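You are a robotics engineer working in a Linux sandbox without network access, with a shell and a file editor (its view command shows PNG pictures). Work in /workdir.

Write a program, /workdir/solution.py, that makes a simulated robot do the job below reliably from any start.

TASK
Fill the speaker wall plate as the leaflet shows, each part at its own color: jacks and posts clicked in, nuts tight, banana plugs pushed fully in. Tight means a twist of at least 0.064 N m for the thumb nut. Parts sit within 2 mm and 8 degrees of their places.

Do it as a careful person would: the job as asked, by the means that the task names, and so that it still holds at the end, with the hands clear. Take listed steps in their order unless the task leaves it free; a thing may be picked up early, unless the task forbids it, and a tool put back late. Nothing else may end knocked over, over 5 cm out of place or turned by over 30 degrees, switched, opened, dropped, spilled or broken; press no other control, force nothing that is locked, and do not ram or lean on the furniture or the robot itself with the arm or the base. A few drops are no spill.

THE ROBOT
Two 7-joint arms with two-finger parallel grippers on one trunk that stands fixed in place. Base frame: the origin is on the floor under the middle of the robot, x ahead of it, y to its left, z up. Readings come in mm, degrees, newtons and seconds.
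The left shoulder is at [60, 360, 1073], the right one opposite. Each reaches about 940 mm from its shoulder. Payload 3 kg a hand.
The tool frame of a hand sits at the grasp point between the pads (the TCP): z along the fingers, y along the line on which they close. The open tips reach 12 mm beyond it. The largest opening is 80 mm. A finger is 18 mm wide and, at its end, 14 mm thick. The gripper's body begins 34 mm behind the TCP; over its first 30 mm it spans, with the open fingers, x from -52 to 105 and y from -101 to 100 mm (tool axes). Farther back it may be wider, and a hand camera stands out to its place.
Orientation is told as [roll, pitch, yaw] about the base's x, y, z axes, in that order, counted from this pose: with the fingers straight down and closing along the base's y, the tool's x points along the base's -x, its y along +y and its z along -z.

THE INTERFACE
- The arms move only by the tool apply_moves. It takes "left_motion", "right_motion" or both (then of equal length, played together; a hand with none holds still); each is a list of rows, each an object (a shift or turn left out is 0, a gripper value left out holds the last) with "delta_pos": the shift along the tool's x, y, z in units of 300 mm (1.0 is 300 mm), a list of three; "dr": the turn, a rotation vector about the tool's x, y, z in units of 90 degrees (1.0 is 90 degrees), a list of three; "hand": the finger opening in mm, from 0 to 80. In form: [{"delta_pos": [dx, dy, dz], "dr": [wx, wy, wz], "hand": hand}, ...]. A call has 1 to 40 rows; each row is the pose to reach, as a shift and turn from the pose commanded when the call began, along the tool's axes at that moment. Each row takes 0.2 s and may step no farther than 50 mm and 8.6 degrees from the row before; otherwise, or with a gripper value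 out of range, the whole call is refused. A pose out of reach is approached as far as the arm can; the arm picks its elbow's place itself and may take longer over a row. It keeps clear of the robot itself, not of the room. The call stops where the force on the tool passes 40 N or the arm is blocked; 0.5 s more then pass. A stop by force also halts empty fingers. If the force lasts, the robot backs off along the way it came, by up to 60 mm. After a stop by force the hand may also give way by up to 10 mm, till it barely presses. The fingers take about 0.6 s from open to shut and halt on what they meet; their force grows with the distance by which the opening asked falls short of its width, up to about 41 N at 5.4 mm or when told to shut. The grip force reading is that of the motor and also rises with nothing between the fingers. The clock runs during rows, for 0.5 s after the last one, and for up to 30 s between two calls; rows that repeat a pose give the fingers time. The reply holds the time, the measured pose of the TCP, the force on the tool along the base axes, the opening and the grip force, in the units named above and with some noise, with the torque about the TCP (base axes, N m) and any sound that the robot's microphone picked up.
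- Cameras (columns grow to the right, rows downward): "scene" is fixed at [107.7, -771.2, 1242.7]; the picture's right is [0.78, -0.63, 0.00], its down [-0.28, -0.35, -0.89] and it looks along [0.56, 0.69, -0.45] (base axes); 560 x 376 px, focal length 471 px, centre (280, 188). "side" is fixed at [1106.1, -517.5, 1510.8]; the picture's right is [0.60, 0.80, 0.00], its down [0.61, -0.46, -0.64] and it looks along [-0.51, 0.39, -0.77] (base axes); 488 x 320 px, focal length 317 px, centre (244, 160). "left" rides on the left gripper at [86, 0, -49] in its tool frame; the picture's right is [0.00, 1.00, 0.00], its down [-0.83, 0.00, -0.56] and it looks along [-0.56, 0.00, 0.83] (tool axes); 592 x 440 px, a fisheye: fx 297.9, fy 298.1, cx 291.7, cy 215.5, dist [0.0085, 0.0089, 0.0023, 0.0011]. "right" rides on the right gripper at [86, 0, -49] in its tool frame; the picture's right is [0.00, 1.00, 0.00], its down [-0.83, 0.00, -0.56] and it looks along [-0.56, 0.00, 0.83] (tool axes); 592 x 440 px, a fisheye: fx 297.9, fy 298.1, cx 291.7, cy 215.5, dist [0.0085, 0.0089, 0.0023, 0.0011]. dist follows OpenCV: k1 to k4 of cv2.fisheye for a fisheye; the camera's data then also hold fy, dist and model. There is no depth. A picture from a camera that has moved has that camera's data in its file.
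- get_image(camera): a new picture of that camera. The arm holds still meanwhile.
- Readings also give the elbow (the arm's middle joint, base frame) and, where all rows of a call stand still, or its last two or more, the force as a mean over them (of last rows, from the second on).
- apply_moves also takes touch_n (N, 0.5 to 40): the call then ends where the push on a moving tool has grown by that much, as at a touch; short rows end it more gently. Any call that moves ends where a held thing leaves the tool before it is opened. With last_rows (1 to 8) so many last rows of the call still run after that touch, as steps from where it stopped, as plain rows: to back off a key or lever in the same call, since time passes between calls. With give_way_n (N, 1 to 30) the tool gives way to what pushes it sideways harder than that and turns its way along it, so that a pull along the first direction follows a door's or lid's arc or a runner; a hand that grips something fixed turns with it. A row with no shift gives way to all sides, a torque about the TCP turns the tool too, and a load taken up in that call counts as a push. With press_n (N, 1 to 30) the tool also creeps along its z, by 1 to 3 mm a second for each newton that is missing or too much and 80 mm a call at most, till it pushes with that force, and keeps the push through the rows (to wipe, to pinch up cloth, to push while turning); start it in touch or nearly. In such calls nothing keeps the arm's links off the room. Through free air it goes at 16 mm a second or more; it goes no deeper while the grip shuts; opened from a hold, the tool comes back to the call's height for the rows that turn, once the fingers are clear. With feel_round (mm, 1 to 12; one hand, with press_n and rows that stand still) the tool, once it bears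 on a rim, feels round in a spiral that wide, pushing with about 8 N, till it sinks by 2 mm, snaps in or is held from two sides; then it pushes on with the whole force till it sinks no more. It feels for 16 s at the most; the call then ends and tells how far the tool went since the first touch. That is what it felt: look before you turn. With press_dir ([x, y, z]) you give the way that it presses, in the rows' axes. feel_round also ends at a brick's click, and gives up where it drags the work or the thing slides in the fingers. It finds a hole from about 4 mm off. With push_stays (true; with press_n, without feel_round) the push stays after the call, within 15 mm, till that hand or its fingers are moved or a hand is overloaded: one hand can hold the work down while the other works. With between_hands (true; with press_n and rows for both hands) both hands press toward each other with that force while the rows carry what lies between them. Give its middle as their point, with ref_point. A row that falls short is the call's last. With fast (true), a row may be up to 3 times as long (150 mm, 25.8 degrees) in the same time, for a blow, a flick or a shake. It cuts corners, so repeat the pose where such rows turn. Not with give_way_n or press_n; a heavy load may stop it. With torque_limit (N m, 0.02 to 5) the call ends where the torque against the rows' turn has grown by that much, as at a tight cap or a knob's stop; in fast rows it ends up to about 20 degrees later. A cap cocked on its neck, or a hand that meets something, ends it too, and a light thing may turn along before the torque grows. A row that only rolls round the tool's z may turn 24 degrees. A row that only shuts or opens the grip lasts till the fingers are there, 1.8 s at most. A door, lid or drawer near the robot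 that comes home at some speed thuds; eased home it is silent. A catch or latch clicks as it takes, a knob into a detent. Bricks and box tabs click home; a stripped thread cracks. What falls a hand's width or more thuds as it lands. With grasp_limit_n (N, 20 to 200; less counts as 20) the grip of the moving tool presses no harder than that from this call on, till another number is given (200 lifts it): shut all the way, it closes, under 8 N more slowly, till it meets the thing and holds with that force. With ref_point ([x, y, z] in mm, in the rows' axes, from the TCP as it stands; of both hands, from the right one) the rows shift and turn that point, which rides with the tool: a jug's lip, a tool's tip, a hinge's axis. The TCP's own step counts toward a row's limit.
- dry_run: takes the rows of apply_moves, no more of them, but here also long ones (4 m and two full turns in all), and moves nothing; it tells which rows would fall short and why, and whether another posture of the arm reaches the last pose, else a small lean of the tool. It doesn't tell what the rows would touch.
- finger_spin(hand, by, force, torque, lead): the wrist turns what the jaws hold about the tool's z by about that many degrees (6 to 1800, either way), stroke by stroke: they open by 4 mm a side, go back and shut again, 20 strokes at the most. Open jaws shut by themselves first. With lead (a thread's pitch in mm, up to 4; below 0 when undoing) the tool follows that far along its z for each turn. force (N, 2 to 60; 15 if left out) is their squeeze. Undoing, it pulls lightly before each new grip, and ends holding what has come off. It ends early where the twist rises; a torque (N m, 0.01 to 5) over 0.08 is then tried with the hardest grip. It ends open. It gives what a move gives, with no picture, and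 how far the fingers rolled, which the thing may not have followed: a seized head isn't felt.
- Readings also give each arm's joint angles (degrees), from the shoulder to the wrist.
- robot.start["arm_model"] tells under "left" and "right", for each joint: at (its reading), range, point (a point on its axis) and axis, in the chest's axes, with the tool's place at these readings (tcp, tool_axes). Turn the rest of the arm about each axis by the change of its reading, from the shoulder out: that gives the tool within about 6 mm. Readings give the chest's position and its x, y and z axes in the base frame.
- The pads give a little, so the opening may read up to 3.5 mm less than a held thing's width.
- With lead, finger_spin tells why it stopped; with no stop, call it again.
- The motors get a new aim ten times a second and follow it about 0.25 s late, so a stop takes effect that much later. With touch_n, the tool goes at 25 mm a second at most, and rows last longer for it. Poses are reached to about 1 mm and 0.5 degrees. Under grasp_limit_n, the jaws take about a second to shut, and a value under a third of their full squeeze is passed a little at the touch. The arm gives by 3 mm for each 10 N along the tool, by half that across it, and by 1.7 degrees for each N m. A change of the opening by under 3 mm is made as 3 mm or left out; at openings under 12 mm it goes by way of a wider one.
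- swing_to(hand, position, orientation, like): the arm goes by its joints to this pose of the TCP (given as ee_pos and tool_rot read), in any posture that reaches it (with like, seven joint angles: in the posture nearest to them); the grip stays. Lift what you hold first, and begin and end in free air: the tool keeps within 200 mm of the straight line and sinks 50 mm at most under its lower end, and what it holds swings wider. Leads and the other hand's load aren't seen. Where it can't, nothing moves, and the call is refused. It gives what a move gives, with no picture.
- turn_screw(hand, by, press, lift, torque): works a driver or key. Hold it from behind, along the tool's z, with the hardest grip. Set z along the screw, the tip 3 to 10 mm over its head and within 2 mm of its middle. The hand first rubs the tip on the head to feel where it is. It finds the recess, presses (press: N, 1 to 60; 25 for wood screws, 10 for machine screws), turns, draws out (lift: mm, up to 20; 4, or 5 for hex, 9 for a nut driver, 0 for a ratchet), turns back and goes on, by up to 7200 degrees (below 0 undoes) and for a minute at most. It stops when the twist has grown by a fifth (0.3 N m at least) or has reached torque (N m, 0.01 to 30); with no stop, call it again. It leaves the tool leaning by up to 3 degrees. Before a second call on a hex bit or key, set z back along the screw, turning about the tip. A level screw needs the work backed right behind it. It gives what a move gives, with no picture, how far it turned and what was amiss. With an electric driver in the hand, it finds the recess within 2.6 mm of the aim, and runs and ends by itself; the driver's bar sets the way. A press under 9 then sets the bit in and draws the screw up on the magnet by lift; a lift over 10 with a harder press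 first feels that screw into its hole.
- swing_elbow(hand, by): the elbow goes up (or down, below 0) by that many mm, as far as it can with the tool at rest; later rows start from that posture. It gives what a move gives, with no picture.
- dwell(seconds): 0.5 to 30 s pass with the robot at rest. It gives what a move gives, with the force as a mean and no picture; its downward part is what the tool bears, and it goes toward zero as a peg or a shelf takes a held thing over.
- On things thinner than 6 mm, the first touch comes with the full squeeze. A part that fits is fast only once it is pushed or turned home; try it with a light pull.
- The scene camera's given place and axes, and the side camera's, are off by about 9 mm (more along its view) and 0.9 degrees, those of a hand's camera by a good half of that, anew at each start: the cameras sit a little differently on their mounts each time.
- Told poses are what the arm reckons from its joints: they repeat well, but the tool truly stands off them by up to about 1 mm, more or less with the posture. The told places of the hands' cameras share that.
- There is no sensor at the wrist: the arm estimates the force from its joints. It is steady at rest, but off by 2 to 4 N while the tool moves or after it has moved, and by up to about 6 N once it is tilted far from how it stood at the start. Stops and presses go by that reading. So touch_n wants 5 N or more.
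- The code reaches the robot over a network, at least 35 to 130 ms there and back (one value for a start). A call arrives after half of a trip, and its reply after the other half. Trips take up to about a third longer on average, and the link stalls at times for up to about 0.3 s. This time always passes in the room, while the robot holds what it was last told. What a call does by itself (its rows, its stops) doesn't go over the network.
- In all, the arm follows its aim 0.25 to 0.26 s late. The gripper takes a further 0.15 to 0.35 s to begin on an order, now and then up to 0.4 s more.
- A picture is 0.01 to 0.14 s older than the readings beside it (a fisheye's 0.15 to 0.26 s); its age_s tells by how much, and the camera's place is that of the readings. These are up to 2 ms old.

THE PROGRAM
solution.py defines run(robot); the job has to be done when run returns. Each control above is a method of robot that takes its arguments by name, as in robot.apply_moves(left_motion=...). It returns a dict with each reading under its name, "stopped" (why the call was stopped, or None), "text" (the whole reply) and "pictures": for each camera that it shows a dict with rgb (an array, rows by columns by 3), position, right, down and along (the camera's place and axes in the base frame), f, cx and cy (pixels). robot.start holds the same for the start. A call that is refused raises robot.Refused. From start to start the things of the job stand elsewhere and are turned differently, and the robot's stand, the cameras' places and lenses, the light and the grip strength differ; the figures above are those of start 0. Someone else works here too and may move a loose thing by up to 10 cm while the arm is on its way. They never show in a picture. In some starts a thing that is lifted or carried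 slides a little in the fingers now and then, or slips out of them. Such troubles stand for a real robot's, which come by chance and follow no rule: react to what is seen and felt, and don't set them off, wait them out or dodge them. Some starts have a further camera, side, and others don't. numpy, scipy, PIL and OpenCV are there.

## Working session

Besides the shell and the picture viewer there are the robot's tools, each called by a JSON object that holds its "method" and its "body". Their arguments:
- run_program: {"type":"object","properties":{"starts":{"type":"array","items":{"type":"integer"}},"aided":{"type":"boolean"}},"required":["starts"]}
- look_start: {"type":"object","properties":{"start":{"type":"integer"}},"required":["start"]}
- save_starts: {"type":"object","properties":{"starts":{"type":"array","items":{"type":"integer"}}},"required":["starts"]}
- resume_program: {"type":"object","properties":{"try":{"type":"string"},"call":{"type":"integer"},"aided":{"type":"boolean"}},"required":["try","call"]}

Start 0 reads:
clock: 0.0
left_ee_pos: [535.7, 164.3, 1007.6]
left_tool_rot: [0.0, 0.0, -0.1]
left_contact_force: [0.0, 0.0, 0.0]
left_torque: [0.0, 0.0, 0.0]
left_opening: 80.0
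left_grasp_force: 0.1
left_joint angles: [17.0, -1.3, 5.3, 130.1, 0.2, 51.2, 22.2]
left_elbow: [130.0, 331.0, 1391.1]
right_ee_pos: [457.9, -291.4, 1100.3]
right_tool_rot: [0.0, 0.0, 0.0]
right_contact_force: [0.0, 0.0, 0.0]
right_torque: [0.0, 0.0, 0.0]
right_opening: 80.0
right_grasp_force: 0.0
right_joint angles: [4.6, -26.7, 4.7, 141.3, 2.3, 65.3, 7.8]
right_elbow: [-8.9, -359.0, 1391.8]
chest position: [-0.0, 0.1, 1073.1]
chest axes: [[1.0, -0.0002, 0.0], [0.0002, 1.0, 0.0], [0.0, 0.0, 1.0]]
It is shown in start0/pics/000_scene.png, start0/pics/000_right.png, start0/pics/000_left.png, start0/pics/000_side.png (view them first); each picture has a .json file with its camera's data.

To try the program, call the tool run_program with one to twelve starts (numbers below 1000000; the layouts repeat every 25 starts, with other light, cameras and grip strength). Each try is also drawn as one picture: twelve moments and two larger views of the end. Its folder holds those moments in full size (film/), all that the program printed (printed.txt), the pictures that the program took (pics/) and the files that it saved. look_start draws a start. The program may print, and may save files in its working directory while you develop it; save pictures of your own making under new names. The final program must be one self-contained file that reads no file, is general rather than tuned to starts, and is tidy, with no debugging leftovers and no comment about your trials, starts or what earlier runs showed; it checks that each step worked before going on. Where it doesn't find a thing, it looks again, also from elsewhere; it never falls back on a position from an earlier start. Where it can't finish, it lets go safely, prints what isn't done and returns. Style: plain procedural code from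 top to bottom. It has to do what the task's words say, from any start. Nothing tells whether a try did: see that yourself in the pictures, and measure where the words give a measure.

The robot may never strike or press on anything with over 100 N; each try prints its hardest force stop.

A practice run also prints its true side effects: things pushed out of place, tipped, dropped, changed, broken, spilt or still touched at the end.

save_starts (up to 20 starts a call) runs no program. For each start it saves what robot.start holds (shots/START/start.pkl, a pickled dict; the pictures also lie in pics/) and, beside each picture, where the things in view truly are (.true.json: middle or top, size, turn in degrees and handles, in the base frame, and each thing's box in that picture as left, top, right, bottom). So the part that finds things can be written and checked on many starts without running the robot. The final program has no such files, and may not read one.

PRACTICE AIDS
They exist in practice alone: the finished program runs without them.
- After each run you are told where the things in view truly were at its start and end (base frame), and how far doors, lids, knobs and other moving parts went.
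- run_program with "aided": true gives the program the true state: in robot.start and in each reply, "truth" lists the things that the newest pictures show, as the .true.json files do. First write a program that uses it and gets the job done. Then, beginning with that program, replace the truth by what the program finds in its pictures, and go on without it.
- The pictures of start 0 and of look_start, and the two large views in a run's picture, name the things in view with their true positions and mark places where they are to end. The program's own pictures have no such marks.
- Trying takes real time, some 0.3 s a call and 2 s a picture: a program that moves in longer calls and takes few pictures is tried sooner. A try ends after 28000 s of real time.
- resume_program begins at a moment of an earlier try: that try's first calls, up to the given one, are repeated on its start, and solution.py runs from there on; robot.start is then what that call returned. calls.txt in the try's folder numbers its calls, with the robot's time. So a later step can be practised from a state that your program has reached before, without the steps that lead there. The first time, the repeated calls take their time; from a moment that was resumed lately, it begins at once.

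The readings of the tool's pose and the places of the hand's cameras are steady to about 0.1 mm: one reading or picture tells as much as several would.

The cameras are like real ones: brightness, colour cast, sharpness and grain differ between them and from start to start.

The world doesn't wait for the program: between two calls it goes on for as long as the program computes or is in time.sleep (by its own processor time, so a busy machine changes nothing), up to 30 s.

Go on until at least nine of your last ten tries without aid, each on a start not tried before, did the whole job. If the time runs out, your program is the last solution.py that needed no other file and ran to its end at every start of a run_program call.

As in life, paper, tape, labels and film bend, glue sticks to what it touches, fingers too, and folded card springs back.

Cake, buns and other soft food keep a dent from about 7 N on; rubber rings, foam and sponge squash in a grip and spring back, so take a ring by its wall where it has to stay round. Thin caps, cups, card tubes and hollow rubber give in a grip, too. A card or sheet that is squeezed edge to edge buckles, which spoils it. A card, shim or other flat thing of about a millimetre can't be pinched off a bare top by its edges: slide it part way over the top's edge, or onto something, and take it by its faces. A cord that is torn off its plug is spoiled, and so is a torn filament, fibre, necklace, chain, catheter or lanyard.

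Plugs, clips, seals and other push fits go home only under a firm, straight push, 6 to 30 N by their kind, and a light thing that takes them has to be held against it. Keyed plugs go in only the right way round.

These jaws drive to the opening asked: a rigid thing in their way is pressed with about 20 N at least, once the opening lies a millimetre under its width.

```bash
cd /workdir; ls -laR . | head -50; for f in start0/pics/*.json; do echo $f; cat $f; echo; done; nproc; free -g; python3 -c "import cv2, scipy, numpy; print(cv2.__version__, scipy.__version__, numpy.__version__)"; pip list 2>/dev/null
```

```text
.:
total 16
drwxr-xr-x  4 agent agent 4096 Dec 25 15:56 .
drwxr-xr-x 22 root  root  4096 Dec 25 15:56 ..
drwxr-xr-x  2 agent agent 4096 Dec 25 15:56 pics
drwxr-xr-x  3 agent agent 4096 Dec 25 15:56 start0

./pics:
total 8
drwxr-xr-x 2 agent agent 4096 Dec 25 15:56 .
drwxr-xr-x 4 agent agent 4096 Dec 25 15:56 ..

./start0:
total 12
drwxr-xr-x 3 agent agent 4096 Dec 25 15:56 .
drwxr-xr-x 4 agent agent 4096 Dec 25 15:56 ..
drwxr-xr-x 2 agent agent 4096 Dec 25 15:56 pics

./start0/pics:
total 1456
drwxr-xr-x 2 agent agent   4096 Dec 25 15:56 .
drwxr-xr-x 3 agent agent   4096 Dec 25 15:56 ..
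-rw-r--r-- 1 agent agent    266 Jan  1  1970 000_left.json
-rw-r--r-- 1 agent agent 355167 Jan  1  1970 000_left.png
-rw-r--r-- 1 agent agent    269 Jan  1  1970 000_right.json
-rw-r--r-- 1 agent agent 439602 Jan  1  1970 000_right.png
-rw-r--r-- 1 agent agent    197 Jan  1  1970 000_scene.json
-rw-r--r-- 1 agent agent 361537 Jan  1  1970 000_scene.png
-rw-r--r-- 1 agent agent    195 Jan  1  1970 000_side.json
-rw-r--r-- 1 agent agent 301842 Jan  1  1970 000_side.png
start0/pics/000_left.json
{"position": [450.1, 163.8, 1056.2], "right": [0.0, 1.0, -0.0014], "down": [0.8283, 0.0008, 0.5603], "along": [0.5603, -0.0011, -0.8283], "f": 297.9, "cx": 291.7, "cy": 215.5, "fy": 298.1, "dist": [0.0085, 0.0089, 0.0023, 0.0011], "model": "fisheye", "age_s": 0.211}
start0/pics/000_right.json
{"position": [371.5, -291.4, 1148.5], "right": [-0.0012, 1.0, -0.0013], "down": [0.828, 0.0017, 0.5607], "along": [0.5607, -0.0004, -0.828], "f": 297.9, "cx": 291.7, "cy": 215.5, "fy": 298.1, "dist": [0.0085, 0.0089, 0.0023, 0.0011], "model": "fisheye", "age_s": 0.208}
start0/pics/000_scene.json
{"position": [107.7, -771.2, 1242.7], "right": [0.7773, -0.6292, 0.0], "down": [-0.2824, -0.3489, -0.8936], "along": [0.5622, 0.6946, -0.4489], "f": 471.4, "cx": 280.0, "cy": 188.0, "age_s": 0.014}
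start0/pics/000_side.json
{"position": [1106.1, -517.5, 1510.8], "right": [0.604, 0.797, 0.0], "down": [0.6098, -0.4622, -0.6438], "along": [-0.5131, 0.3889, -0.7652], "f": 316.6, "cx": 244.0, "cy": 160.0, "age_s": 0.038}
2
               total        used        free      shared  buff/cache   available
Mem:               3           0           3           0           0           3
Swap:              0           0           0
4.12.0 1.16.1 2.3.5
```

View /workdir/start0/pics/000_scene.png

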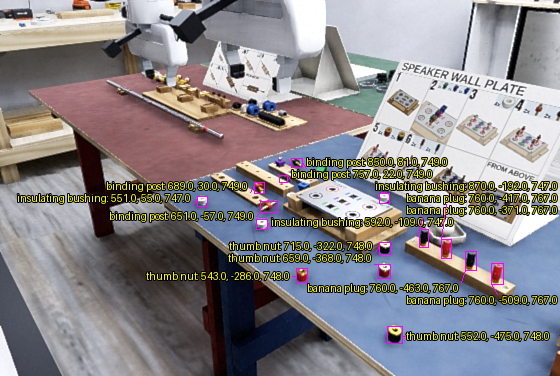

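View /workdir/start0/pics/000_right.png

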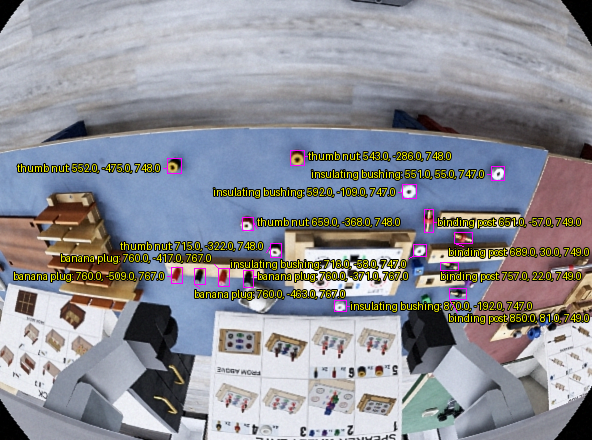

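View /workdir/start0/pics/000_left.png

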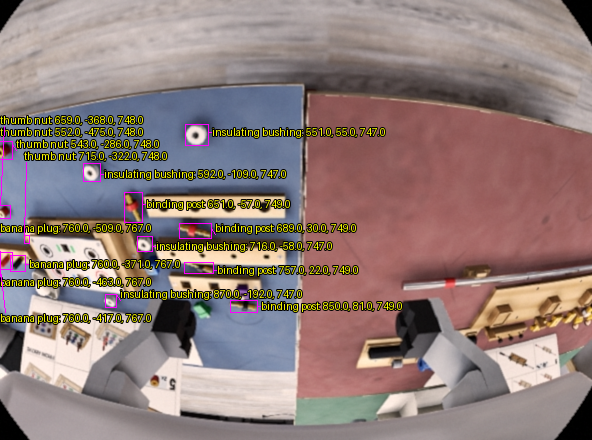

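View /workdir/start0/pics/000_side.png

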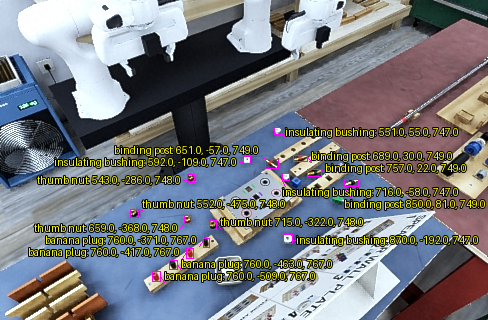

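{"method": "save_starts", "body": {"starts": [0,1,2,3,4,5,6,7,8,9,10,11]}}

```text
shots/0: start.pkl, pics/000_scene.true.json, pics/000_right.true.json, pics/000_left.true.json, pics/000_side.true.json
shots/1: start.pkl, pics/000_scene.true.json, pics/000_right.true.json, pics/000_left.true.json, pics/000_side.true.json
shots/2: start.pkl, pics/000_scene.true.json, pics/000_right.true.json, pics/000_left.true.json, pics/000_side.true.json
shots/3: start.pkl, pics/000_scene.true.json, pics/000_right.true.json, pics/000_left.true.json, pics/000_side.true.json
shots/4: start.pkl, pics/000_scene.true.json, pics/000_right.true.json, pics/000_left.true.json, pics/000_side.true.json
shots/5: start.pkl, pics/000_scene.true.json, pics/000_right.true.json, pics/000_left.true.json, pics/000_side.true.json
shots/6: start.pkl, pics/000_scene.true.json, pics/000_right.true.json, pics/000_left.true.json, pics/000_side.true.json
shots/7: start.pkl, pics/000_scene.true.json, pics/000_right.true.json, pics/000_left.true.json, pics/000_side.true.json
shots/8: start.pkl, pics/000_scene.true.json, pics/000_right.true.json, pics/000_left.true.json, pics/000_side.true.json
shots/9: start.pkl, pics/000_scene.true.json, pics/000_right.true.json, pics/000_left.true.json, pics/000_side.true.json
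shots/10: start.pkl, pics/000_scene.true.json, pics/000_right.true.json, pics/000_left.true.json, pics/000_side.true.json
shots/11: start.pkl, pics/000_scene.true.json, pics/000_right.true.json, pics/000_left.true.json, pics/000_side.true.json
```

```bash
cd /workdir; ls -la shots/0 shots/0/pics; cat shots/0/pics/000_right.true.json; echo; python3 -c "
import pickle
d=pickle.load(open('shots/0/start.pkl','rb'))
for k,v in d.items():
    if k=='pictures':
        for c,p in v.items(): print(c,{a:(b.shape if hasattr(b,'shape') else b) for a,b in p.items()})
    else: print(k,':',v)
"
```

```text
shots/0:
total 2620
drwxr-xr-x  3 agent agent    4096 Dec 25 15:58 .
drwxr-xr-x 14 agent agent    4096 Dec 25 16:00 ..
drwxr-xr-x  2 agent agent    4096 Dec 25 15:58 pics
-rw-r--r--  1 agent agent 2668227 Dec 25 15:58 start.pkl

shots/0/pics:
total 1432
drwxr-xr-x 2 agent agent   4096 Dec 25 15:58 .
drwxr-xr-x 3 agent agent   4096 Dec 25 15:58 ..
-rw-r--r-- 1 agent agent    266 Jan  1  1970 000_left.json
-rw-r--r-- 1 agent agent 340941 Jan  1  1970 000_left.png
-rw-r--r-- 1 agent agent   2773 Jan  1  1970 000_left.true.json
-rw-r--r-- 1 agent agent    269 Jan  1  1970 000_right.json
-rw-r--r-- 1 agent agent 435126 Jan  1  1970 000_right.png
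-rw-r--r-- 1 agent agent   2786 Jan  1  1970 000_right.true.json
-rw-r--r-- 1 agent agent    197 Jan  1  1970 000_scene.json
-rw-r--r-- 1 agent agent 351270 Jan  1  1970 000_scene.png
-rw-r--r-- 1 agent agent   2757 Jan  1  1970 000_scene.true.json
-rw-r--r-- 1 agent agent    195 Jan  1  1970 000_side.json
-rw-r--r-- 1 agent agent 288690 Jan  1  1970 000_side.png
-rw-r--r-- 1 agent agent   2786 Jan  1  1970 000_side.true.json
{"time_s": 0.0, "things": [{"name": "insulating bushing", "centre": [592.0, -109.0, 747.0], "size": [21.0, 21.0, 14.0], "yaw": -105.0, "tilt": 0, "foot_top_z": [740.0, 754.0], "box": [402, 184, 416, 198]}, {"name": "banana plug", "centre": [760.0, -463.0, 767.0], "size": [13.0, 13.0, 51.0], "yaw": -90.0, "tilt": 0, "foot_top_z": [741.0, 792.0], "box": [194, 268, 205, 284]}, {"name": "insulating bushing", "centre": [716.0, -58.0, 747.0], "size": [21.0, 21.0, 14.0], "yaw": -85.0, "tilt": 0, "foot_top_z": [740.0, 754.0], "box": [413, 244, 426, 256]}, {"name": "banana plug", "centre": [760.0, -371.0, 767.0], "size": [13.0, 13.0, 51.0], "yaw": -90.0, "tilt": 0, "foot_top_z": [741.0, 792.0], "box": [243, 270, 253, 287]}, {"name": "insulating bushing", "centre": [551.0, 55.0, 747.0], "size": [21.0, 21.0, 14.0], "yaw": -102.0, "tilt": 0, "foot_top_z": [740.0, 754.0], "box": [491, 166, 504, 180]}, {"name": "banana plug", "centre": [760.0, -509.0, 767.0], "size": [13.0, 13.0, 51.0], "yaw": -90.0, "tilt": 0, "foot_top_z": [741.0, 792.0], "box": [171, 267, 182, 283]}, {"name": "insulating bushing", "centre": [870.0, -192.0, 747.0], "size": [21.0, 21.0, 14.0], "yaw": -77.0, "tilt": 0, "foot_top_z": [740.0, 754.0], "box": [334, 300, 346, 311]}, {"name": "banana plug", "centre": [760.0, -417.0, 767.0], "size": [13.0, 13.0, 51.0], "yaw": -90.0, "tilt": 0, "foot_top_z":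 [741.0, 792.0], "box": [218, 268, 229, 286]}, {"name": "binding post", "centre": [757.0, 22.0, 749.0], "size": [17.0, 17.0, 45.0], "yaw": -114.0, "tilt": 90, "foot_top_z": [740.0, 757.0], "box": [440, 262, 458, 270]}, {"name": "thumb nut", "centre": [715.0, -322.0, 748.0], "size": [17.0, 17.0, 17.0], "yaw": -25.0, "tilt": 0, "foot_top_z": [740.0, 757.0], "box": [270, 243, 281, 257]}, {"name": "binding post", "centre": [850.0, 81.0, 749.0], "size": [17.0, 17.0, 45.0], "yaw": -103.0, "tilt": 90, "foot_top_z": [740.0, 757.0], "box": [449, 288, 466, 299]}, {"name": "thumb nut", "centre": [552.0, -475.0, 748.0], "size": [17.0, 17.0, 17.0], "yaw": -162.0, "tilt": 0, "foot_top_z": [740.0, 757.0], "box": [167, 158, 181, 173]}, {"name": "binding post", "centre": [651.0, -57.0, 749.0], "size": [17.0, 17.0, 45.0], "yaw": 10.0, "tilt": 90, "foot_top_z": [740.0, 757.0], "box": [424, 209, 433, 232]}, {"name": "thumb nut", "centre": [543.0, -286.0, 748.0], "size": [17.0, 17.0, 17.0], "yaw": -111.0, "tilt": 0, "foot_top_z": [740.0, 757.0], "box": [290, 150, 304, 165]}, {"name": "binding post", "centre": [689.0, 30.0, 749.0], "size": [17.0, 17.0, 45.0], "yaw": 73.0, "tilt": 90, "foot_top_z": [740.0, 757.0], "box": [454, 232, 472, 243]}, {"name": "thumb nut", "centre": [659.0, -368.0, 748.0], "size": [17.0, 17.0, 17.0], "yaw": -117.0, "tilt": 0, "foot_top_z": [740.0, 757.0], "box": [242, 217, 253, 230]}]}
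stopped : None
text : clock: 0.0
left_ee_pos: [535.7, 164.3, 1007.6]
left_tool_rot: [0.0, 0.0, -0.1]
left_contact_force: [0.0, 0.0, 0.0]
left_torque: [0.0, 0.0, 0.0]
left_opening: 80.0
left_grasp_force: 0.1
left_joint angles: [17.0, -1.3, 5.3, 130.1, 0.2, 51.2, 22.2]
left_elbow: [130.0, 331.0, 1391.1]
right_ee_pos: [457.9, -291.4, 1100.3]
right_tool_rot: [0.0, 0.0, 0.0]
right_contact_force: [0.0, 0.0, 0.0]
right_torque: [0.0, 0.0, 0.0]
right_opening: 80.0
right_grasp_force: 0.0
right_joint angles: [4.6, -26.7, 4.7, 141.3, 2.3, 65.3, 7.8]
right_elbow: [-8.9, -359.0, 1391.8]
chest position: [-0.0, 0.1, 1073.1]
chest axes: [[1.0, -0.0002, 0.0], [0.0002, 1.0, 0.0], [0.0, 0.0, 1.0]]
clock : 0.0
left_ee_pos : [535.7, 164.3, 1007.6]
left_tool_rot : [0.0, 0.0, -0.1]
left_contact_force : [0.0, 0.0, 0.0]
left_torque : [0.0, 0.0, 0.0]
left_opening : 80.0
left_grasp_force : 0.1
left_joint angles : [17.0, -1.3, 5.3, 130.1, 0.2, 51.2, 22.2]
left_elbow : [130.0, 331.0, 1391.1]
right_ee_pos : [457.9, -291.4, 1100.3]
right_tool_rot : [0.0, 0.0, 0.0]
right_contact_force : [0.0, 0.0, 0.0]
right_torque : [0.0, 0.0, 0.0]
right_opening : 80.0
right_grasp_force : 0.0
right_joint angles : [4.6, -26.7, 4.7, 141.3, 2.3, 65.3, 7.8]
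right_elbow : [-8.9, -359.0, 1391.8]
chest position : [-0.0, 0.1, 1073.1]
chest axes : [[1.0, -0.0002, 0.0], [0.0002, 1.0, 0.0], [0.0, 0.0, 1.0]]
scene {'position': (3,), 'right': (3,), 'down': (3,), 'along': (3,), 'f': 471.4, 'cx': 280.0, 'cy': 188.0, 'age_s': 0.014, 'rgb': (376, 560, 3)}
right {'position': (3,), 'right': (3,), 'down': (3,), 'along': (3,), 'f': 297.9, 'cx': 291.7, 'cy': 215.5, 'fy': 298.1, 'dist': (4,), 'model': 'fisheye', 'age_s': 0.208, 'rgb': (440, 592, 3)}
left {'position': (3,), 'right': (3,), 'down': (3,), 'along': (3,), 'f': 297.9, 'cx': 291.7, 'cy': 215.5, 'fy': 298.1, 'dist': (4,), 'model': 'fisheye', 'age_s': 0.211, 'rgb': (440, 592, 3)}
side {'position': (3,), 'right': (3,), 'down': (3,), 'along': (3,), 'f': 316.6, 'cx': 244.0, 'cy': 160.0, 'age_s': 0.038, 'rgb': (320, 488, 3)}
arm_model : {'left': {'at': [16.97, -1.29, 5.35, 130.07, 0.15, 51.23, 22.16], 'range': [[-164.0, 164.0], [-99.0, 99.0], [-164.0, 164.0], [6.0, 174.0], [-164.0, 164.0], [-33.0, 179.0], [-209.0, 119.0]], 'point': [[60.0, 360.0, 0.0], [60.0, 360.0, 0.0], [53.2, 362.1, 315.9], [129.5, 330.8, 317.8], [454.4, 197.8, 141.6], [454.4, 197.8, 141.6], [535.8, 164.5, 34.6]], 'axis': [[0.0, 0.0, -1.0], [0.2919, 0.9565, 0.0], [0.0216, -0.0066, -0.9997], [0.3797, 0.9251, 0.0021], [-0.7217, 0.2948, 0.6263], [0.3782, 0.9257, 0.0], [0.0001, -0.0001, 1.0]], 'slides': [False, False, False, False, False, False, False], 'tcp': [535.8, 164.5, -65.4], 'tool_axes': [[-1.0, 0.0011, 0.0001], [0.0011, 1.0, 0.0001], [-0.0001, 0.0001, -1.0]]}, 'right': {'at': [4.55, -26.69, 4.74, 141.27, 2.34, 65.32, 7.8], 'range': [[-164.0, 164.0], [-99.0, 99.0], [-164.0, 164.0], [6.0, 174.0], [-164.0, 164.0], [-33.0, 179.0], [-209.0, 119.0]], 'point': [[60.0, -360.0, 0.0], [60.0, -360.0, 0.0], [-81.5, -371.3, 282.3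], [-8.8, -358.6, 319.3], [370.6, -303.2, 234.1], [370.6, -303.2, 234.1], [457.8, -291.2, 127.2]], 'axis': [[0.0, 0.0, 1.0], [-0.0793, 0.9968, 0.0], [-0.4478, -0.0356, 0.8934], [-0.1527, 0.9876, -0.0371], [0.9005, 0.1235, -0.4169], [-0.1359, 0.9907, 0.0001], [0.0008, 0.0002, -1.0]], 'slides': [False, False, False, False, False, False, False], 'tcp': [457.9, -291.2, 27.2], 'tool_axes': [[-1.0, -0.0002, -0.0008], [-0.0002, 1.0, 0.0002], [0.0008, 0.0002, -1.0]]}}
```

```bash
cd /workdir; mkdir -p v; cat > up.py <<'EOF'
import sys
from PIL import Image
# usage: up.py in out scale [l t r b]
im=Image.open(sys.argv[1]).convert('RGB')
s=float(sys.argv[3])
if len(sys.argv)>4:
    im=im.crop(tuple(int(a) for a in sys.argv[4:8]))
im.resize((int(im.width*s),int(im.height*s)),Image.BICUBIC).save(sys.argv[2])
EOF
python3 up.py shots/0/pics/000_scene.png v/a.png 4 180 50 560 376;python3 up.py shots/0/pics/000_right.png v/b.png 4 150 130 520 440
```

```text
(no output)
```

View /workdir/v/a.png

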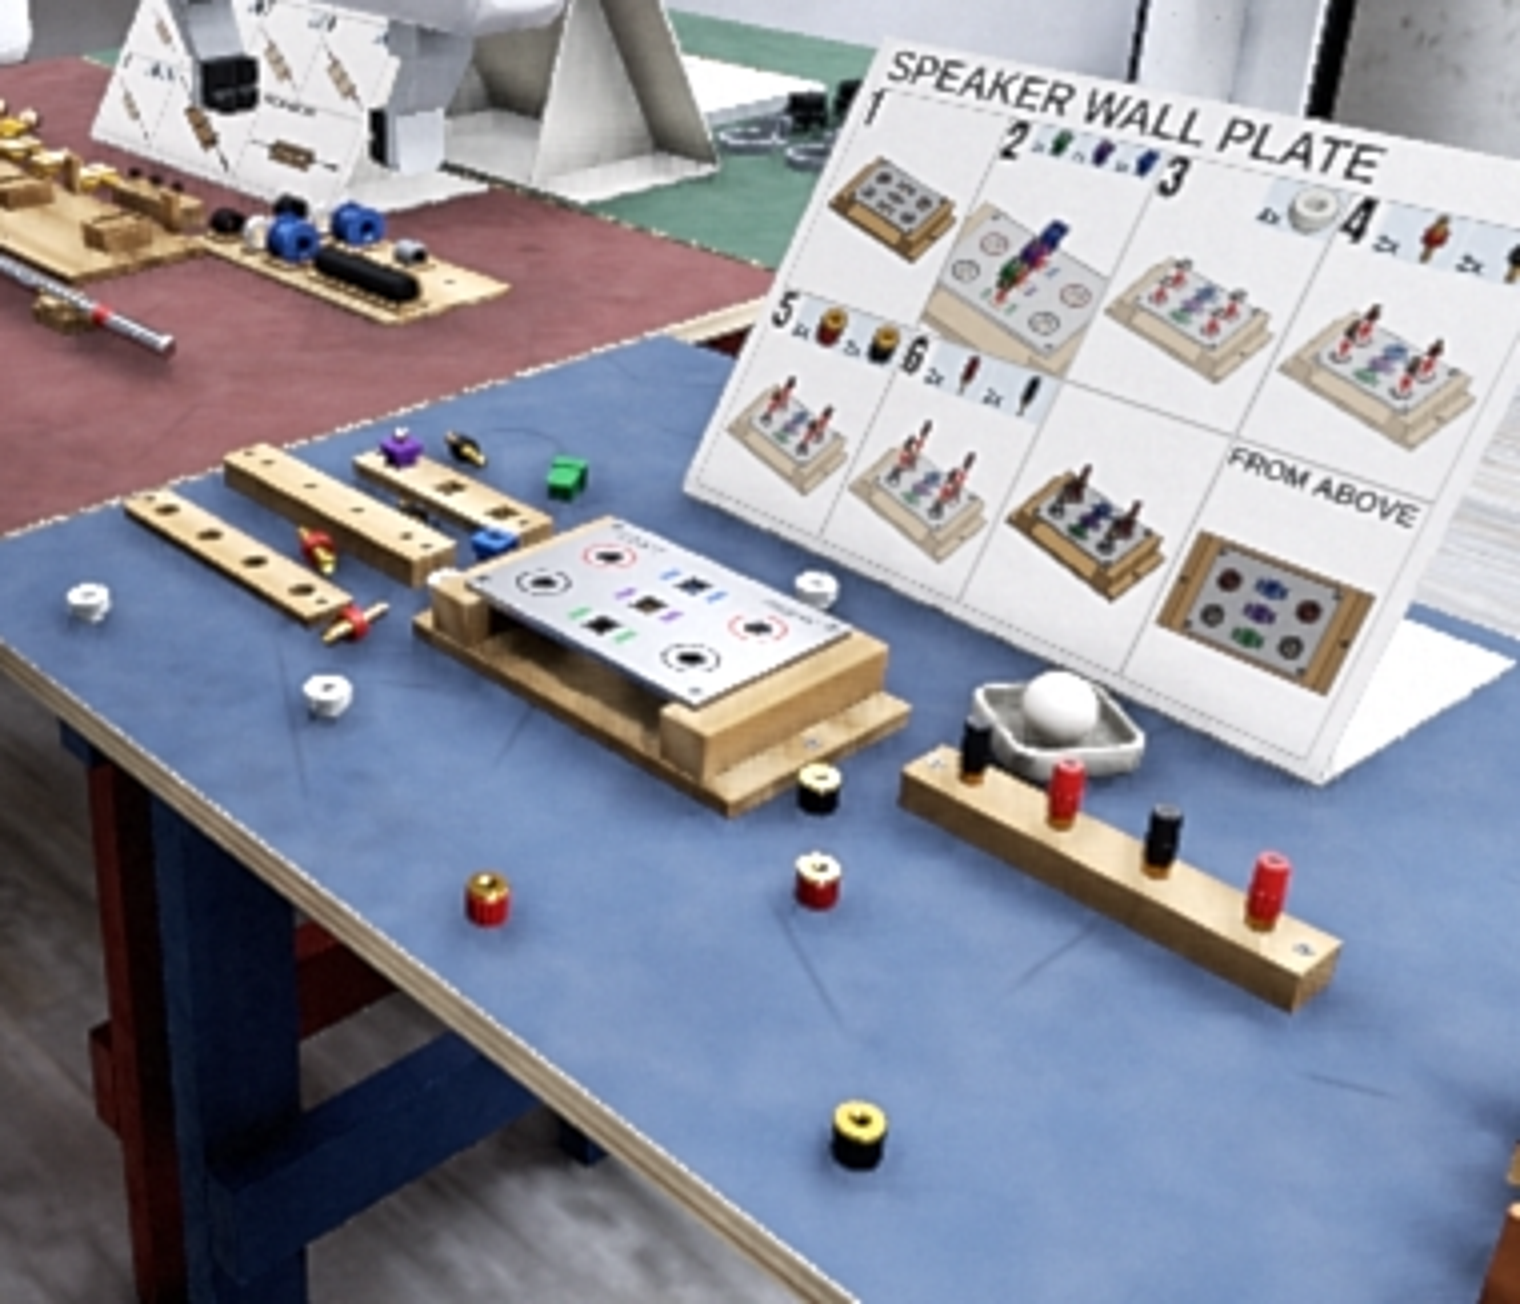

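View /workdir/v/b.png

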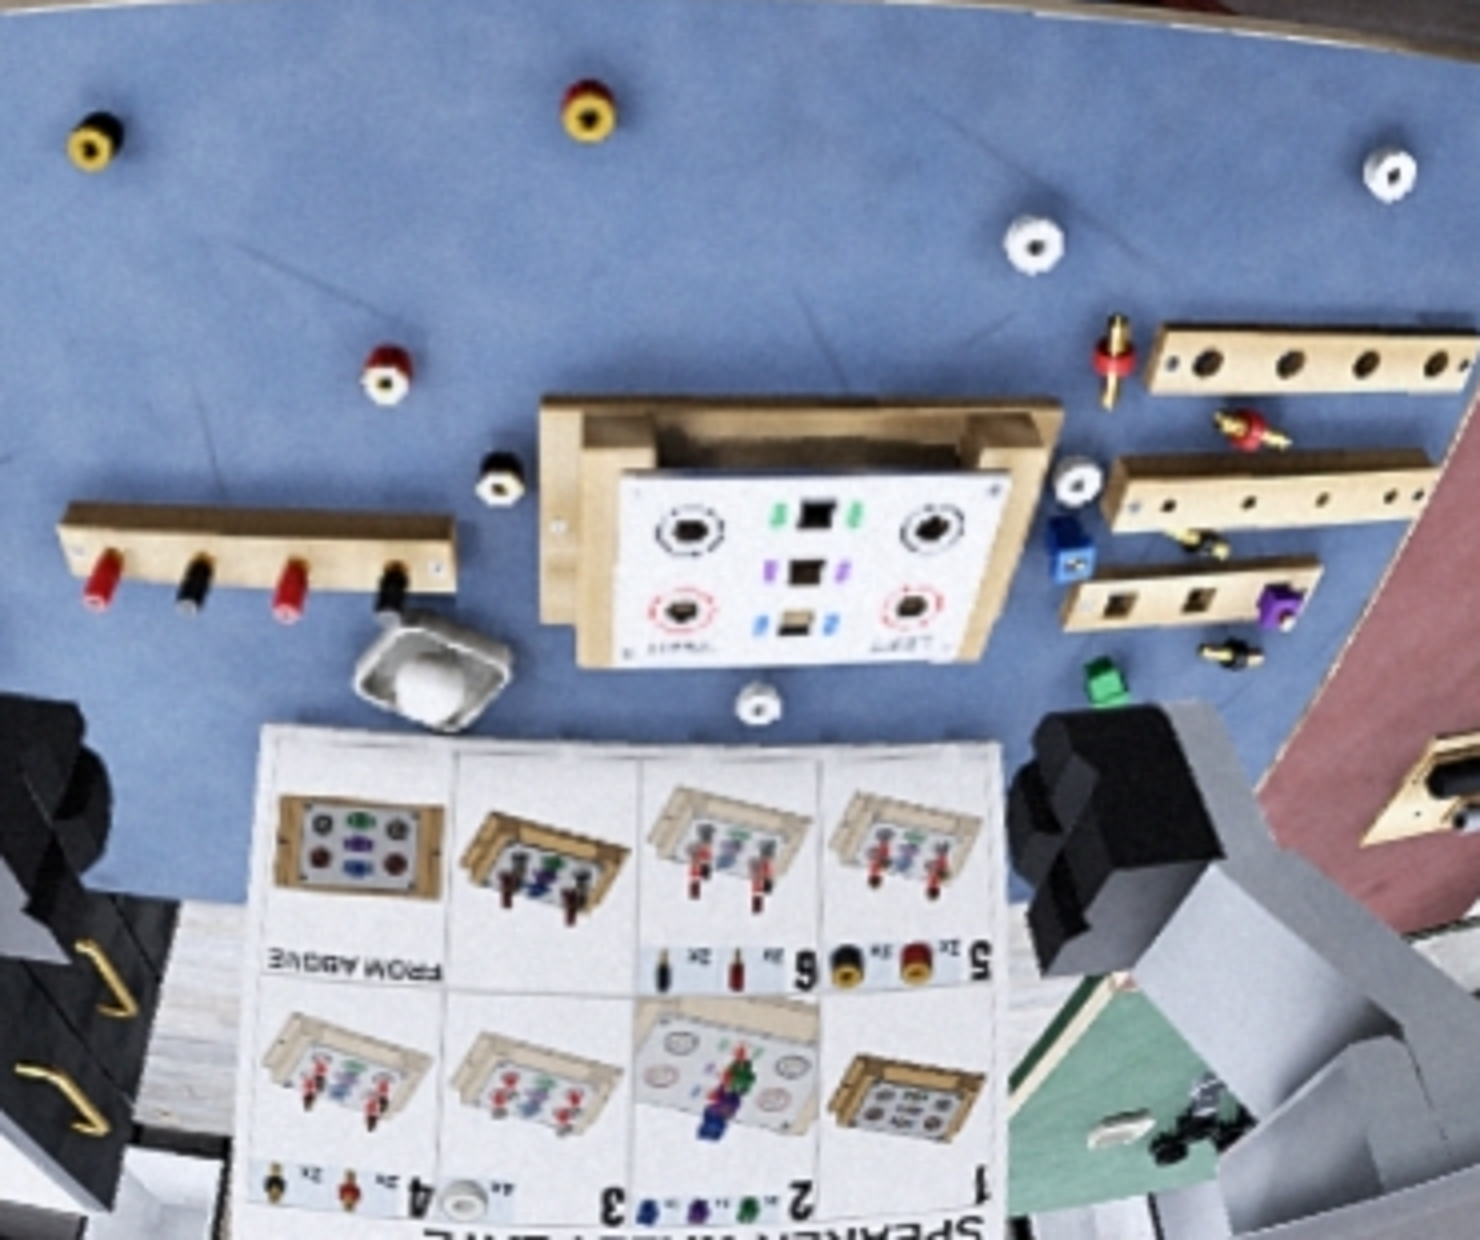

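```bash
cd /workdir; cat > mont.py <<'EOF'
import sys
from PIL import Image, ImageDraw
# usage: mont.py out cols scale files...
out=sys.argv[1]; cols=int(sys.argv[2]); s=float(sys.argv[3]); fs=sys.argv[4:]
ims=[Image.open(f).convert('RGB') for f in fs]
ims=[i.resize((int(i.width*s),int(i.height*s)),Image.BICUBIC) for i in ims]
w=max(i.width for i in ims); h=max(i.height for i in ims)
M=Image.new('RGB',(w*cols,h*((len(ims)+cols-1)//cols)))
for k,i in enumerate(ims):
    M.paste(i,((k%cols)*w,(k//cols)*h)); ImageDraw.Draw(M).text(((k%cols)*w+3,(k//cols)*h+3),fs[k][-40:],fill=(255,255,0))
M.save(out)
EOF
python3 mont.py v/a.png 3 1.1 shots/{0,1,2,3,4,5,6,7,8,9,10,11}/pics/000_scene.png
python3 - <<'EOF'
import json,glob
for s in range(12):
    th={}
    for f in glob.glob(f'/workdir/shots/{s}/pics/*.true.json'):
        for t in json.load(open(f))['things']:
            th[(t['name'],tuple(t['centre']))]=t
    print('start',s,len(th))
    for k in sorted(th):
        t=th[k]; print('  ',t['name'],t['centre'],t['size'],t['yaw'],t['tilt'],t['foot_top_z'],{a:b for a,b in t.items() if a not in('name','centre','size','yaw','tilt','foot_top_z','box')})
    if s>=3:break
EOF
```

```text
start 0 16
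   banana plug [760.0, -509.0, 767.0] [13.0, 13.0, 51.0] -90.0 0 [741.0, 792.0] {}
   banana plug [760.0, -463.0, 767.0] [13.0, 13.0, 51.0] -90.0 0 [741.0, 792.0] {}
   banana plug [760.0, -417.0, 767.0] [13.0, 13.0, 51.0] -90.0 0 [741.0, 792.0] {}
   banana plug [760.0, -371.0, 767.0] [13.0, 13.0, 51.0] -90.0 0 [741.0, 792.0] {}
   binding post [651.0, -57.0, 749.0] [17.0, 17.0, 45.0] 10.0 90 [740.0, 757.0] {}
   binding post [689.0, 30.0, 749.0] [17.0, 17.0, 45.0] 73.0 90 [740.0, 757.0] {}
   binding post [757.0, 22.0, 749.0] [17.0, 17.0, 45.0] -114.0 90 [740.0, 757.0] {}
   binding post [850.0, 81.0, 749.0] [17.0, 17.0, 45.0] -103.0 90 [740.0, 757.0] {}
   insulating bushing [551.0, 55.0, 747.0] [21.0, 21.0, 14.0] -102.0 0 [740.0, 754.0] {}
   insulating bushing [592.0, -109.0, 747.0] [21.0, 21.0, 14.0] -105.0 0 [740.0, 754.0] {}
   insulating bushing [716.0, -58.0, 747.0] [21.0, 21.0, 14.0] -85.0 0 [740.0, 754.0] {}
   insulating bushing [870.0, -192.0, 747.0] [21.0, 21.0, 14.0] -77.0 0 [740.0, 754.0] {}
   thumb nut [543.0, -286.0, 748.0] [17.0, 17.0, 17.0] -111.0 0 [740.0, 757.0] {}
   thumb nut [552.0, -475.0, 748.0] [17.0, 17.0, 17.0] -162.0 0 [740.0, 757.0] {}
   thumb nut [659.0, -368.0, 748.0] [17.0, 17.0, 17.0] -117.0 0 [740.0, 757.0] {}
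   thumb nut [715.0, -322.0, 748.0] [17.0, 17.0, 17.0] -25.0 0 [740.0, 757.0] {}
start 1 16
   banana plug [760.0, -509.0, 767.0] [13.0, 13.0, 51.0] -90.0 0 [741.0, 792.0] {}
   banana plug [760.0, -463.0, 767.0] [13.0, 13.0, 51.0] -90.0 0 [741.0, 792.0] {}
   banana plug [760.0, -417.0, 767.0] [13.0, 13.0, 51.0] -90.0 0 [741.0, 792.0] {}
   banana plug [760.0, -371.0, 767.0] [13.0, 13.0, 51.0] -90.0 0 [741.0, 792.0] {}
   binding post [725.0, 37.0, 762.0] [17.0, 17.0, 45.0] -90.0 0 [740.0, 785.0] {}
   binding post [725.0, 83.0, 762.0] [17.0, 17.0, 45.0] -90.0 0 [740.0, 785.0] {}
   binding post [726.0, -48.0, 749.0] [17.0, 17.0, 45.0] 165.0 90 [740.0, 757.0] {}
   binding post [746.0, 171.0, 749.0] [17.0, 17.0, 45.0] 145.0 90 [740.0, 757.0] {}
   insulating bushing [605.0, 28.0, 747.0] [21.0, 21.0, 14.0] 152.0 0 [740.0, 754.0] {}
   insulating bushing [652.0, -77.0, 747.0] [21.0, 21.0, 14.0] -30.0 0 [740.0, 754.0] {}
   insulating bushing [747.0, -324.0, 747.0] [21.0, 21.0, 14.0] 17.0 0 [740.0, 754.0] {}
   insulating bushing [765.0, 46.0, 747.0] [21.0, 21.0, 14.0] 106.0 0 [740.0, 754.0] {}
   thumb nut [576.0, -456.0, 748.0] [17.0, 17.0, 17.0] -19.0 0 [740.0, 757.0] {}
   thumb nut [668.0, -321.0, 748.0] [17.0, 17.0, 17.0] -127.0 0 [740.0, 757.0] {}
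   thumb nut [677.0, -432.0, 748.0] [17.0, 17.0, 17.0] 105.0 0 [740.0, 757.0] {}
   thumb nut [730.0, -554.0, 748.0] [17.0, 17.0, 17.0] -50.0 0 [740.0, 757.0] {}
start 2 16
   banana plug [660.0, -509.0, 767.0] [13.0, 13.0, 51.0] -90.0 0 [741.0, 792.0] {}
   banana plug [660.0, -463.0, 767.0] [13.0, 13.0, 51.0] -90.0 0 [741.0, 792.0] {}
   banana plug [660.0, -417.0, 767.0] [13.0, 13.0, 51.0] -90.0 0 [741.0, 792.0] {}
   banana plug [660.0, -371.0, 767.0] [13.0, 13.0, 51.0] -90.0 0 [741.0, 792.0] {}
   binding post [625.0, 37.0, 762.0] [17.0, 17.0, 45.0] -90.0 0 [740.0, 785.0] {}
   binding post [625.0, 83.0, 762.0] [17.0, 17.0, 45.0] -90.0 0 [740.0, 785.0] {}
   binding post [683.0, -49.0, 749.0] [17.0, 17.0, 45.0] 133.0 90 [740.0, 757.0] {}
   binding post [775.0, 166.0, 749.0] [17.0, 17.0, 45.0] 150.0 90 [740.0, 757.0] {}
   insulating bushing [482.0, -102.0, 747.0] [21.0, 21.0, 14.0] 118.0 0 [740.0, 754.0] {}
   insulating bushing [586.0, 45.0, 747.0] [21.0, 21.0, 14.0] -121.0 0 [740.0, 754.0] {}
   insulating bushing [597.0, 125.0, 747.0] [21.0, 21.0, 14.0] 102.0 0 [740.0, 754.0] {}
   insulating bushing [609.0, -57.0, 747.0] [21.0, 21.0, 14.0] -163.0 0 [740.0, 754.0] {}
   thumb nut [558.0, -301.0, 748.0] [17.0, 17.0, 17.0] 66.0 0 [740.0, 757.0] {}
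   thumb nut [595.0, -527.0, 748.0] [17.0, 17.0, 17.0] -107.0 0 [740.0, 757.0] {}
   thumb nut [617.0, -393.0, 748.0] [17.0, 17.0, 17.0] -172.0 0 [740.0, 757.0] {}
   thumb nut [697.0, -452.0, 748.0] [17.0, 17.0, 17.0] 125.0 0 [740.0, 757.0] {}
start 3 16
   banana plug [760.0, -409.0, 767.0] [13.0, 13.0, 51.0] -90.0 0 [741.0, 792.0] {}
   banana plug [760.0, -363.0, 767.0] [13.0, 13.0, 51.0] -90.0 0 [741.0, 792.0] {}
   banana plug [760.0, -317.0, 767.0] [13.0, 13.0, 51.0] -90.0 0 [741.0, 792.0] {}
   banana plug [760.0, -271.0, 767.0] [13.0, 13.0, 51.0] -90.0 0 [741.0, 792.0] {}
   binding post [691.0, 259.0, 749.0] [17.0, 17.0, 45.0] -161.0 90 [740.0, 757.0] {}
   binding post [725.0, 137.0, 762.0] [17.0, 17.0, 45.0] -90.0 0 [740.0, 785.0] {}
   binding post [749.0, 44.0, 749.0] [17.0, 17.0, 45.0] 150.0 90 [740.0, 757.0] {}
   binding post [755.0, 182.0, 749.0] [17.0, 17.0, 45.0] -118.0 90 [740.0, 757.0] {}
   insulating bushing [545.0, -123.0, 747.0] [21.0, 21.0, 14.0] 134.0 0 [740.0, 754.0] {}
   insulating bushing [625.0, -49.0, 747.0] [21.0, 21.0, 14.0] -179.0 0 [740.0, 754.0] {}
   insulating bushing [773.0, -218.0, 747.0] [21.0, 21.0, 14.0] 62.0 0 [740.0, 754.0] {}
   insulating bushing [801.0, 238.0, 747.0] [21.0, 21.0, 14.0] 68.0 0 [740.0, 754.0] {}
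   thumb nut [565.0, -332.0, 748.0] [17.0, 17.0, 17.0] 105.0 0 [740.0, 757.0] {}
   thumb nut [618.0, -151.0, 748.0] [17.0, 17.0, 17.0] -34.0 0 [740.0, 757.0] {}
   thumb nut [632.0, -216.0, 748.0] [17.0, 17.0, 17.0] -60.0 0 [740.0, 757.0] {}
   thumb nut [825.0, -432.0, 748.0] [17.0, 17.0, 17.0] 111.0 0 [740.0, 757.0] {}
```

View /workdir/v/a.png

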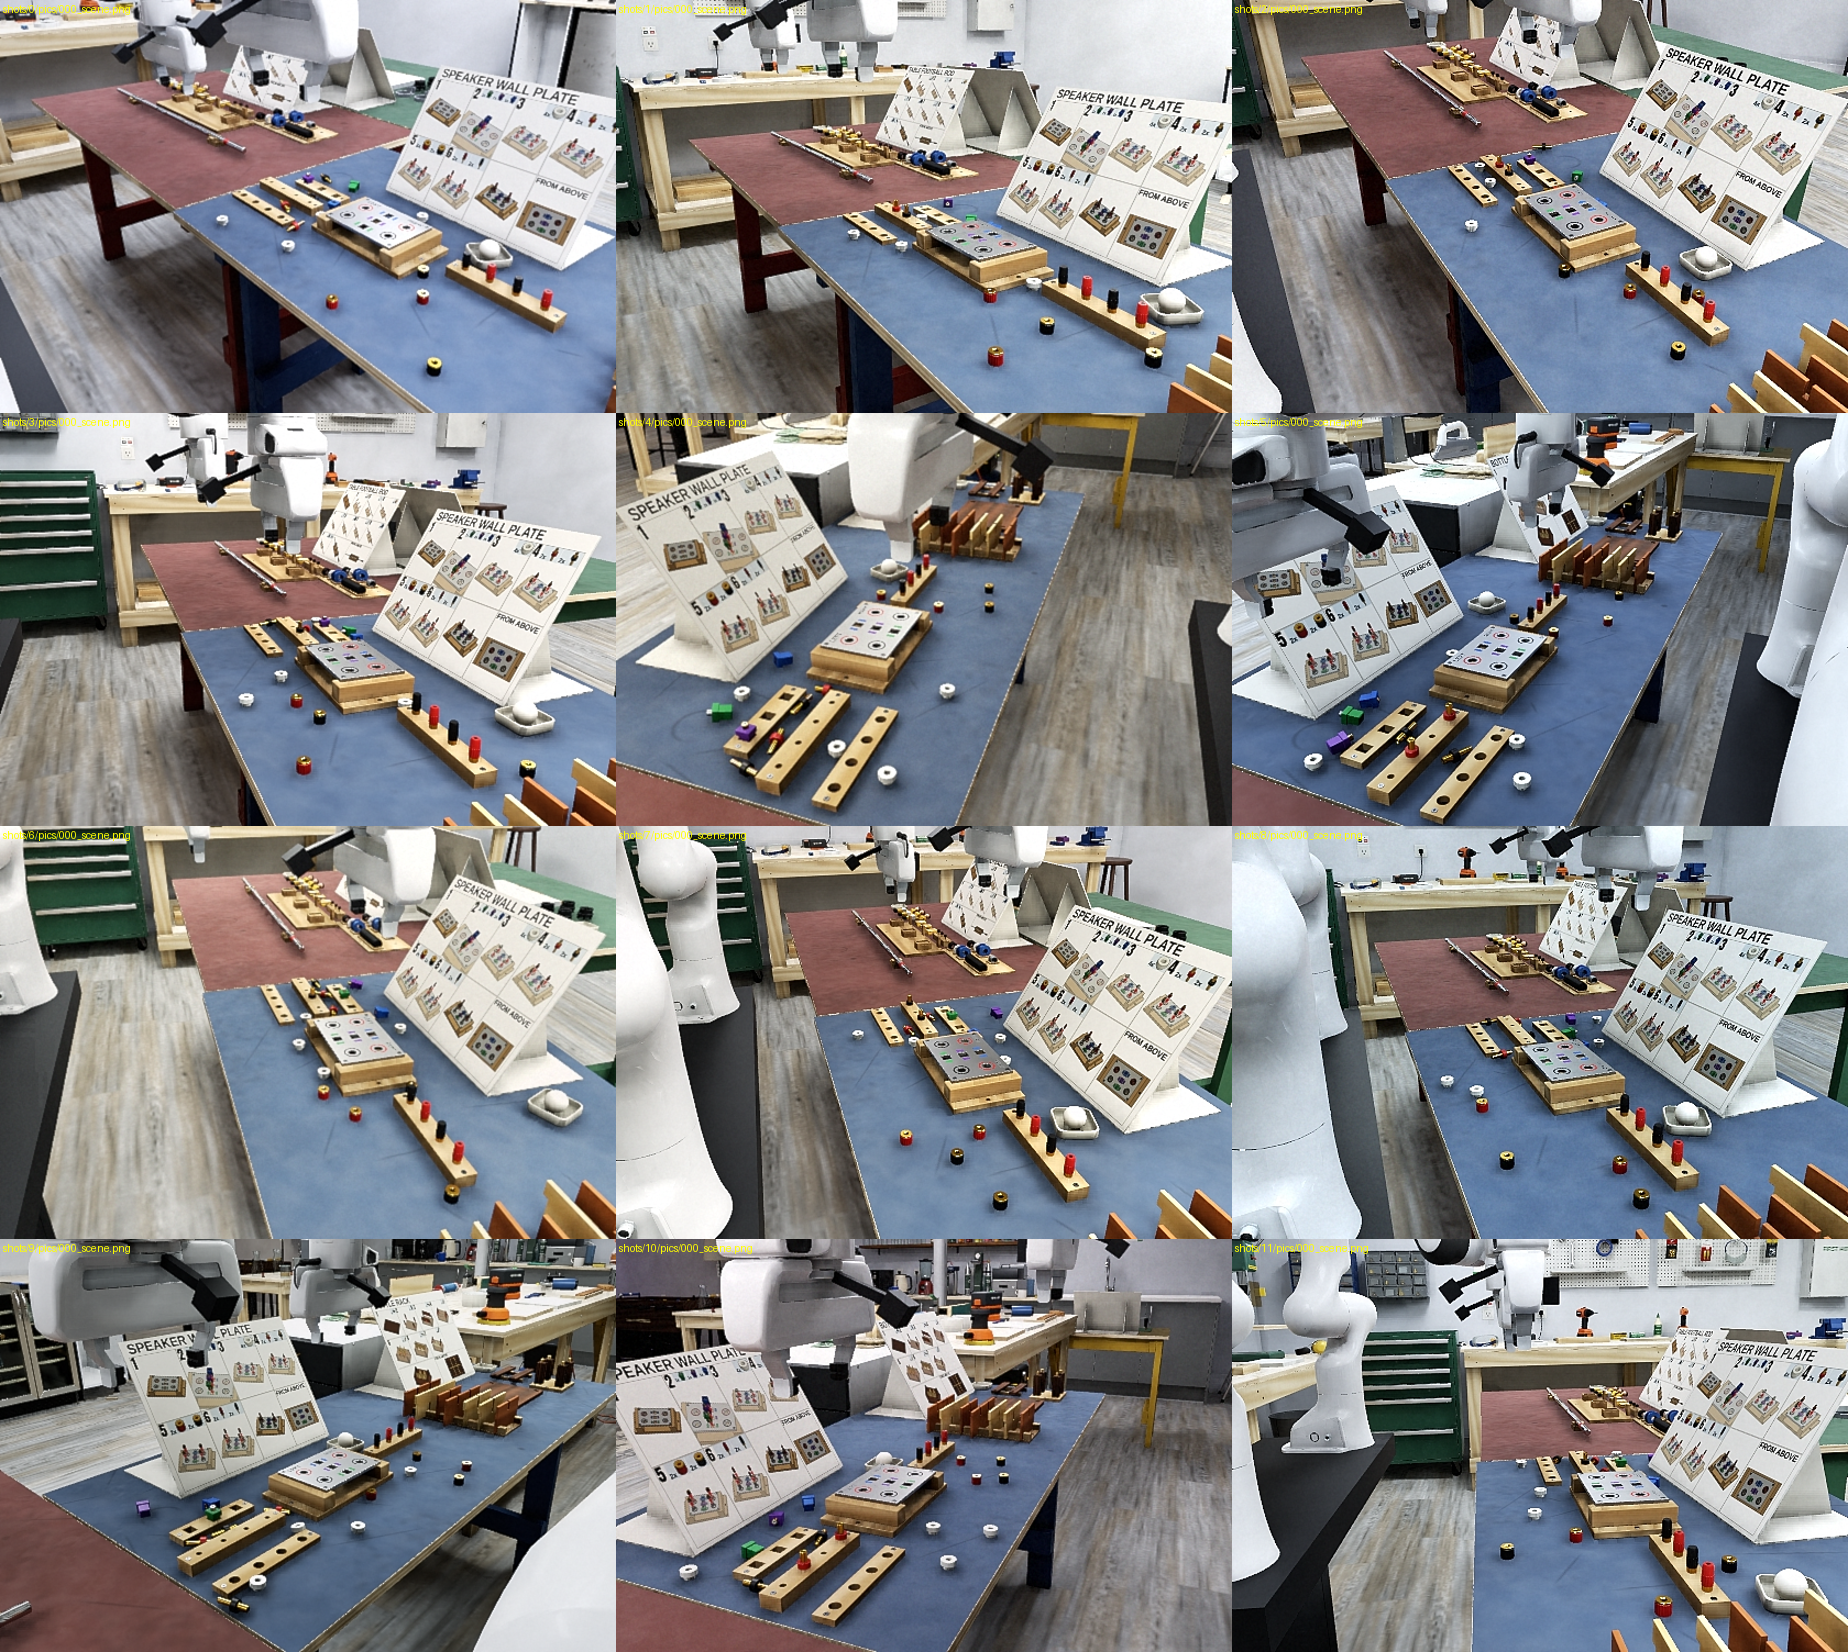

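{"method": "save_starts", "body": {"starts": [12,13,14,15,16,17,18,19,20,21,22,23,24]}}

```text
shots/12: start.pkl, pics/000_scene.true.json, pics/000_right.true.json, pics/000_left.true.json, pics/000_side.true.json
shots/13: start.pkl, pics/000_scene.true.json, pics/000_right.true.json, pics/000_left.true.json, pics/000_side.true.json
shots/14: start.pkl, pics/000_scene.true.json, pics/000_right.true.json, pics/000_left.true.json, pics/000_side.true.json
shots/15: start.pkl, pics/000_scene.true.json, pics/000_right.true.json, pics/000_left.true.json, pics/000_side.true.json
shots/16: start.pkl, pics/000_scene.true.json, pics/000_right.true.json, pics/000_left.true.json, pics/000_side.true.json
shots/17: start.pkl, pics/000_scene.true.json, pics/000_right.true.json, pics/000_left.true.json, pics/000_side.true.json
shots/18: start.pkl, pics/000_scene.true.json, pics/000_right.true.json, pics/000_left.true.json, pics/000_side.true.json
shots/19: start.pkl, pics/000_scene.true.json, pics/000_right.true.json, pics/000_left.true.json, pics/000_side.true.json
shots/20: start.pkl, pics/000_scene.true.json, pics/000_right.true.json, pics/000_left.true.json, pics/000_side.true.json
shots/21: start.pkl, pics/000_scene.true.json, pics/000_right.true.json, pics/000_left.true.json, pics/000_side.true.json
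shots/22: start.pkl, pics/000_scene.true.json, pics/000_right.true.json, pics/000_left.true.json, pics/000_side.true.json
shots/23: start.pkl, pics/000_scene.true.json, pics/000_right.true.json, pics/000_left.true.json, pics/000_side.true.json
shots/24: start.pkl, pics/000_scene.true.json, pics/000_right.true.json, pics/000_left.true.json, pics/000_side.true.json
```

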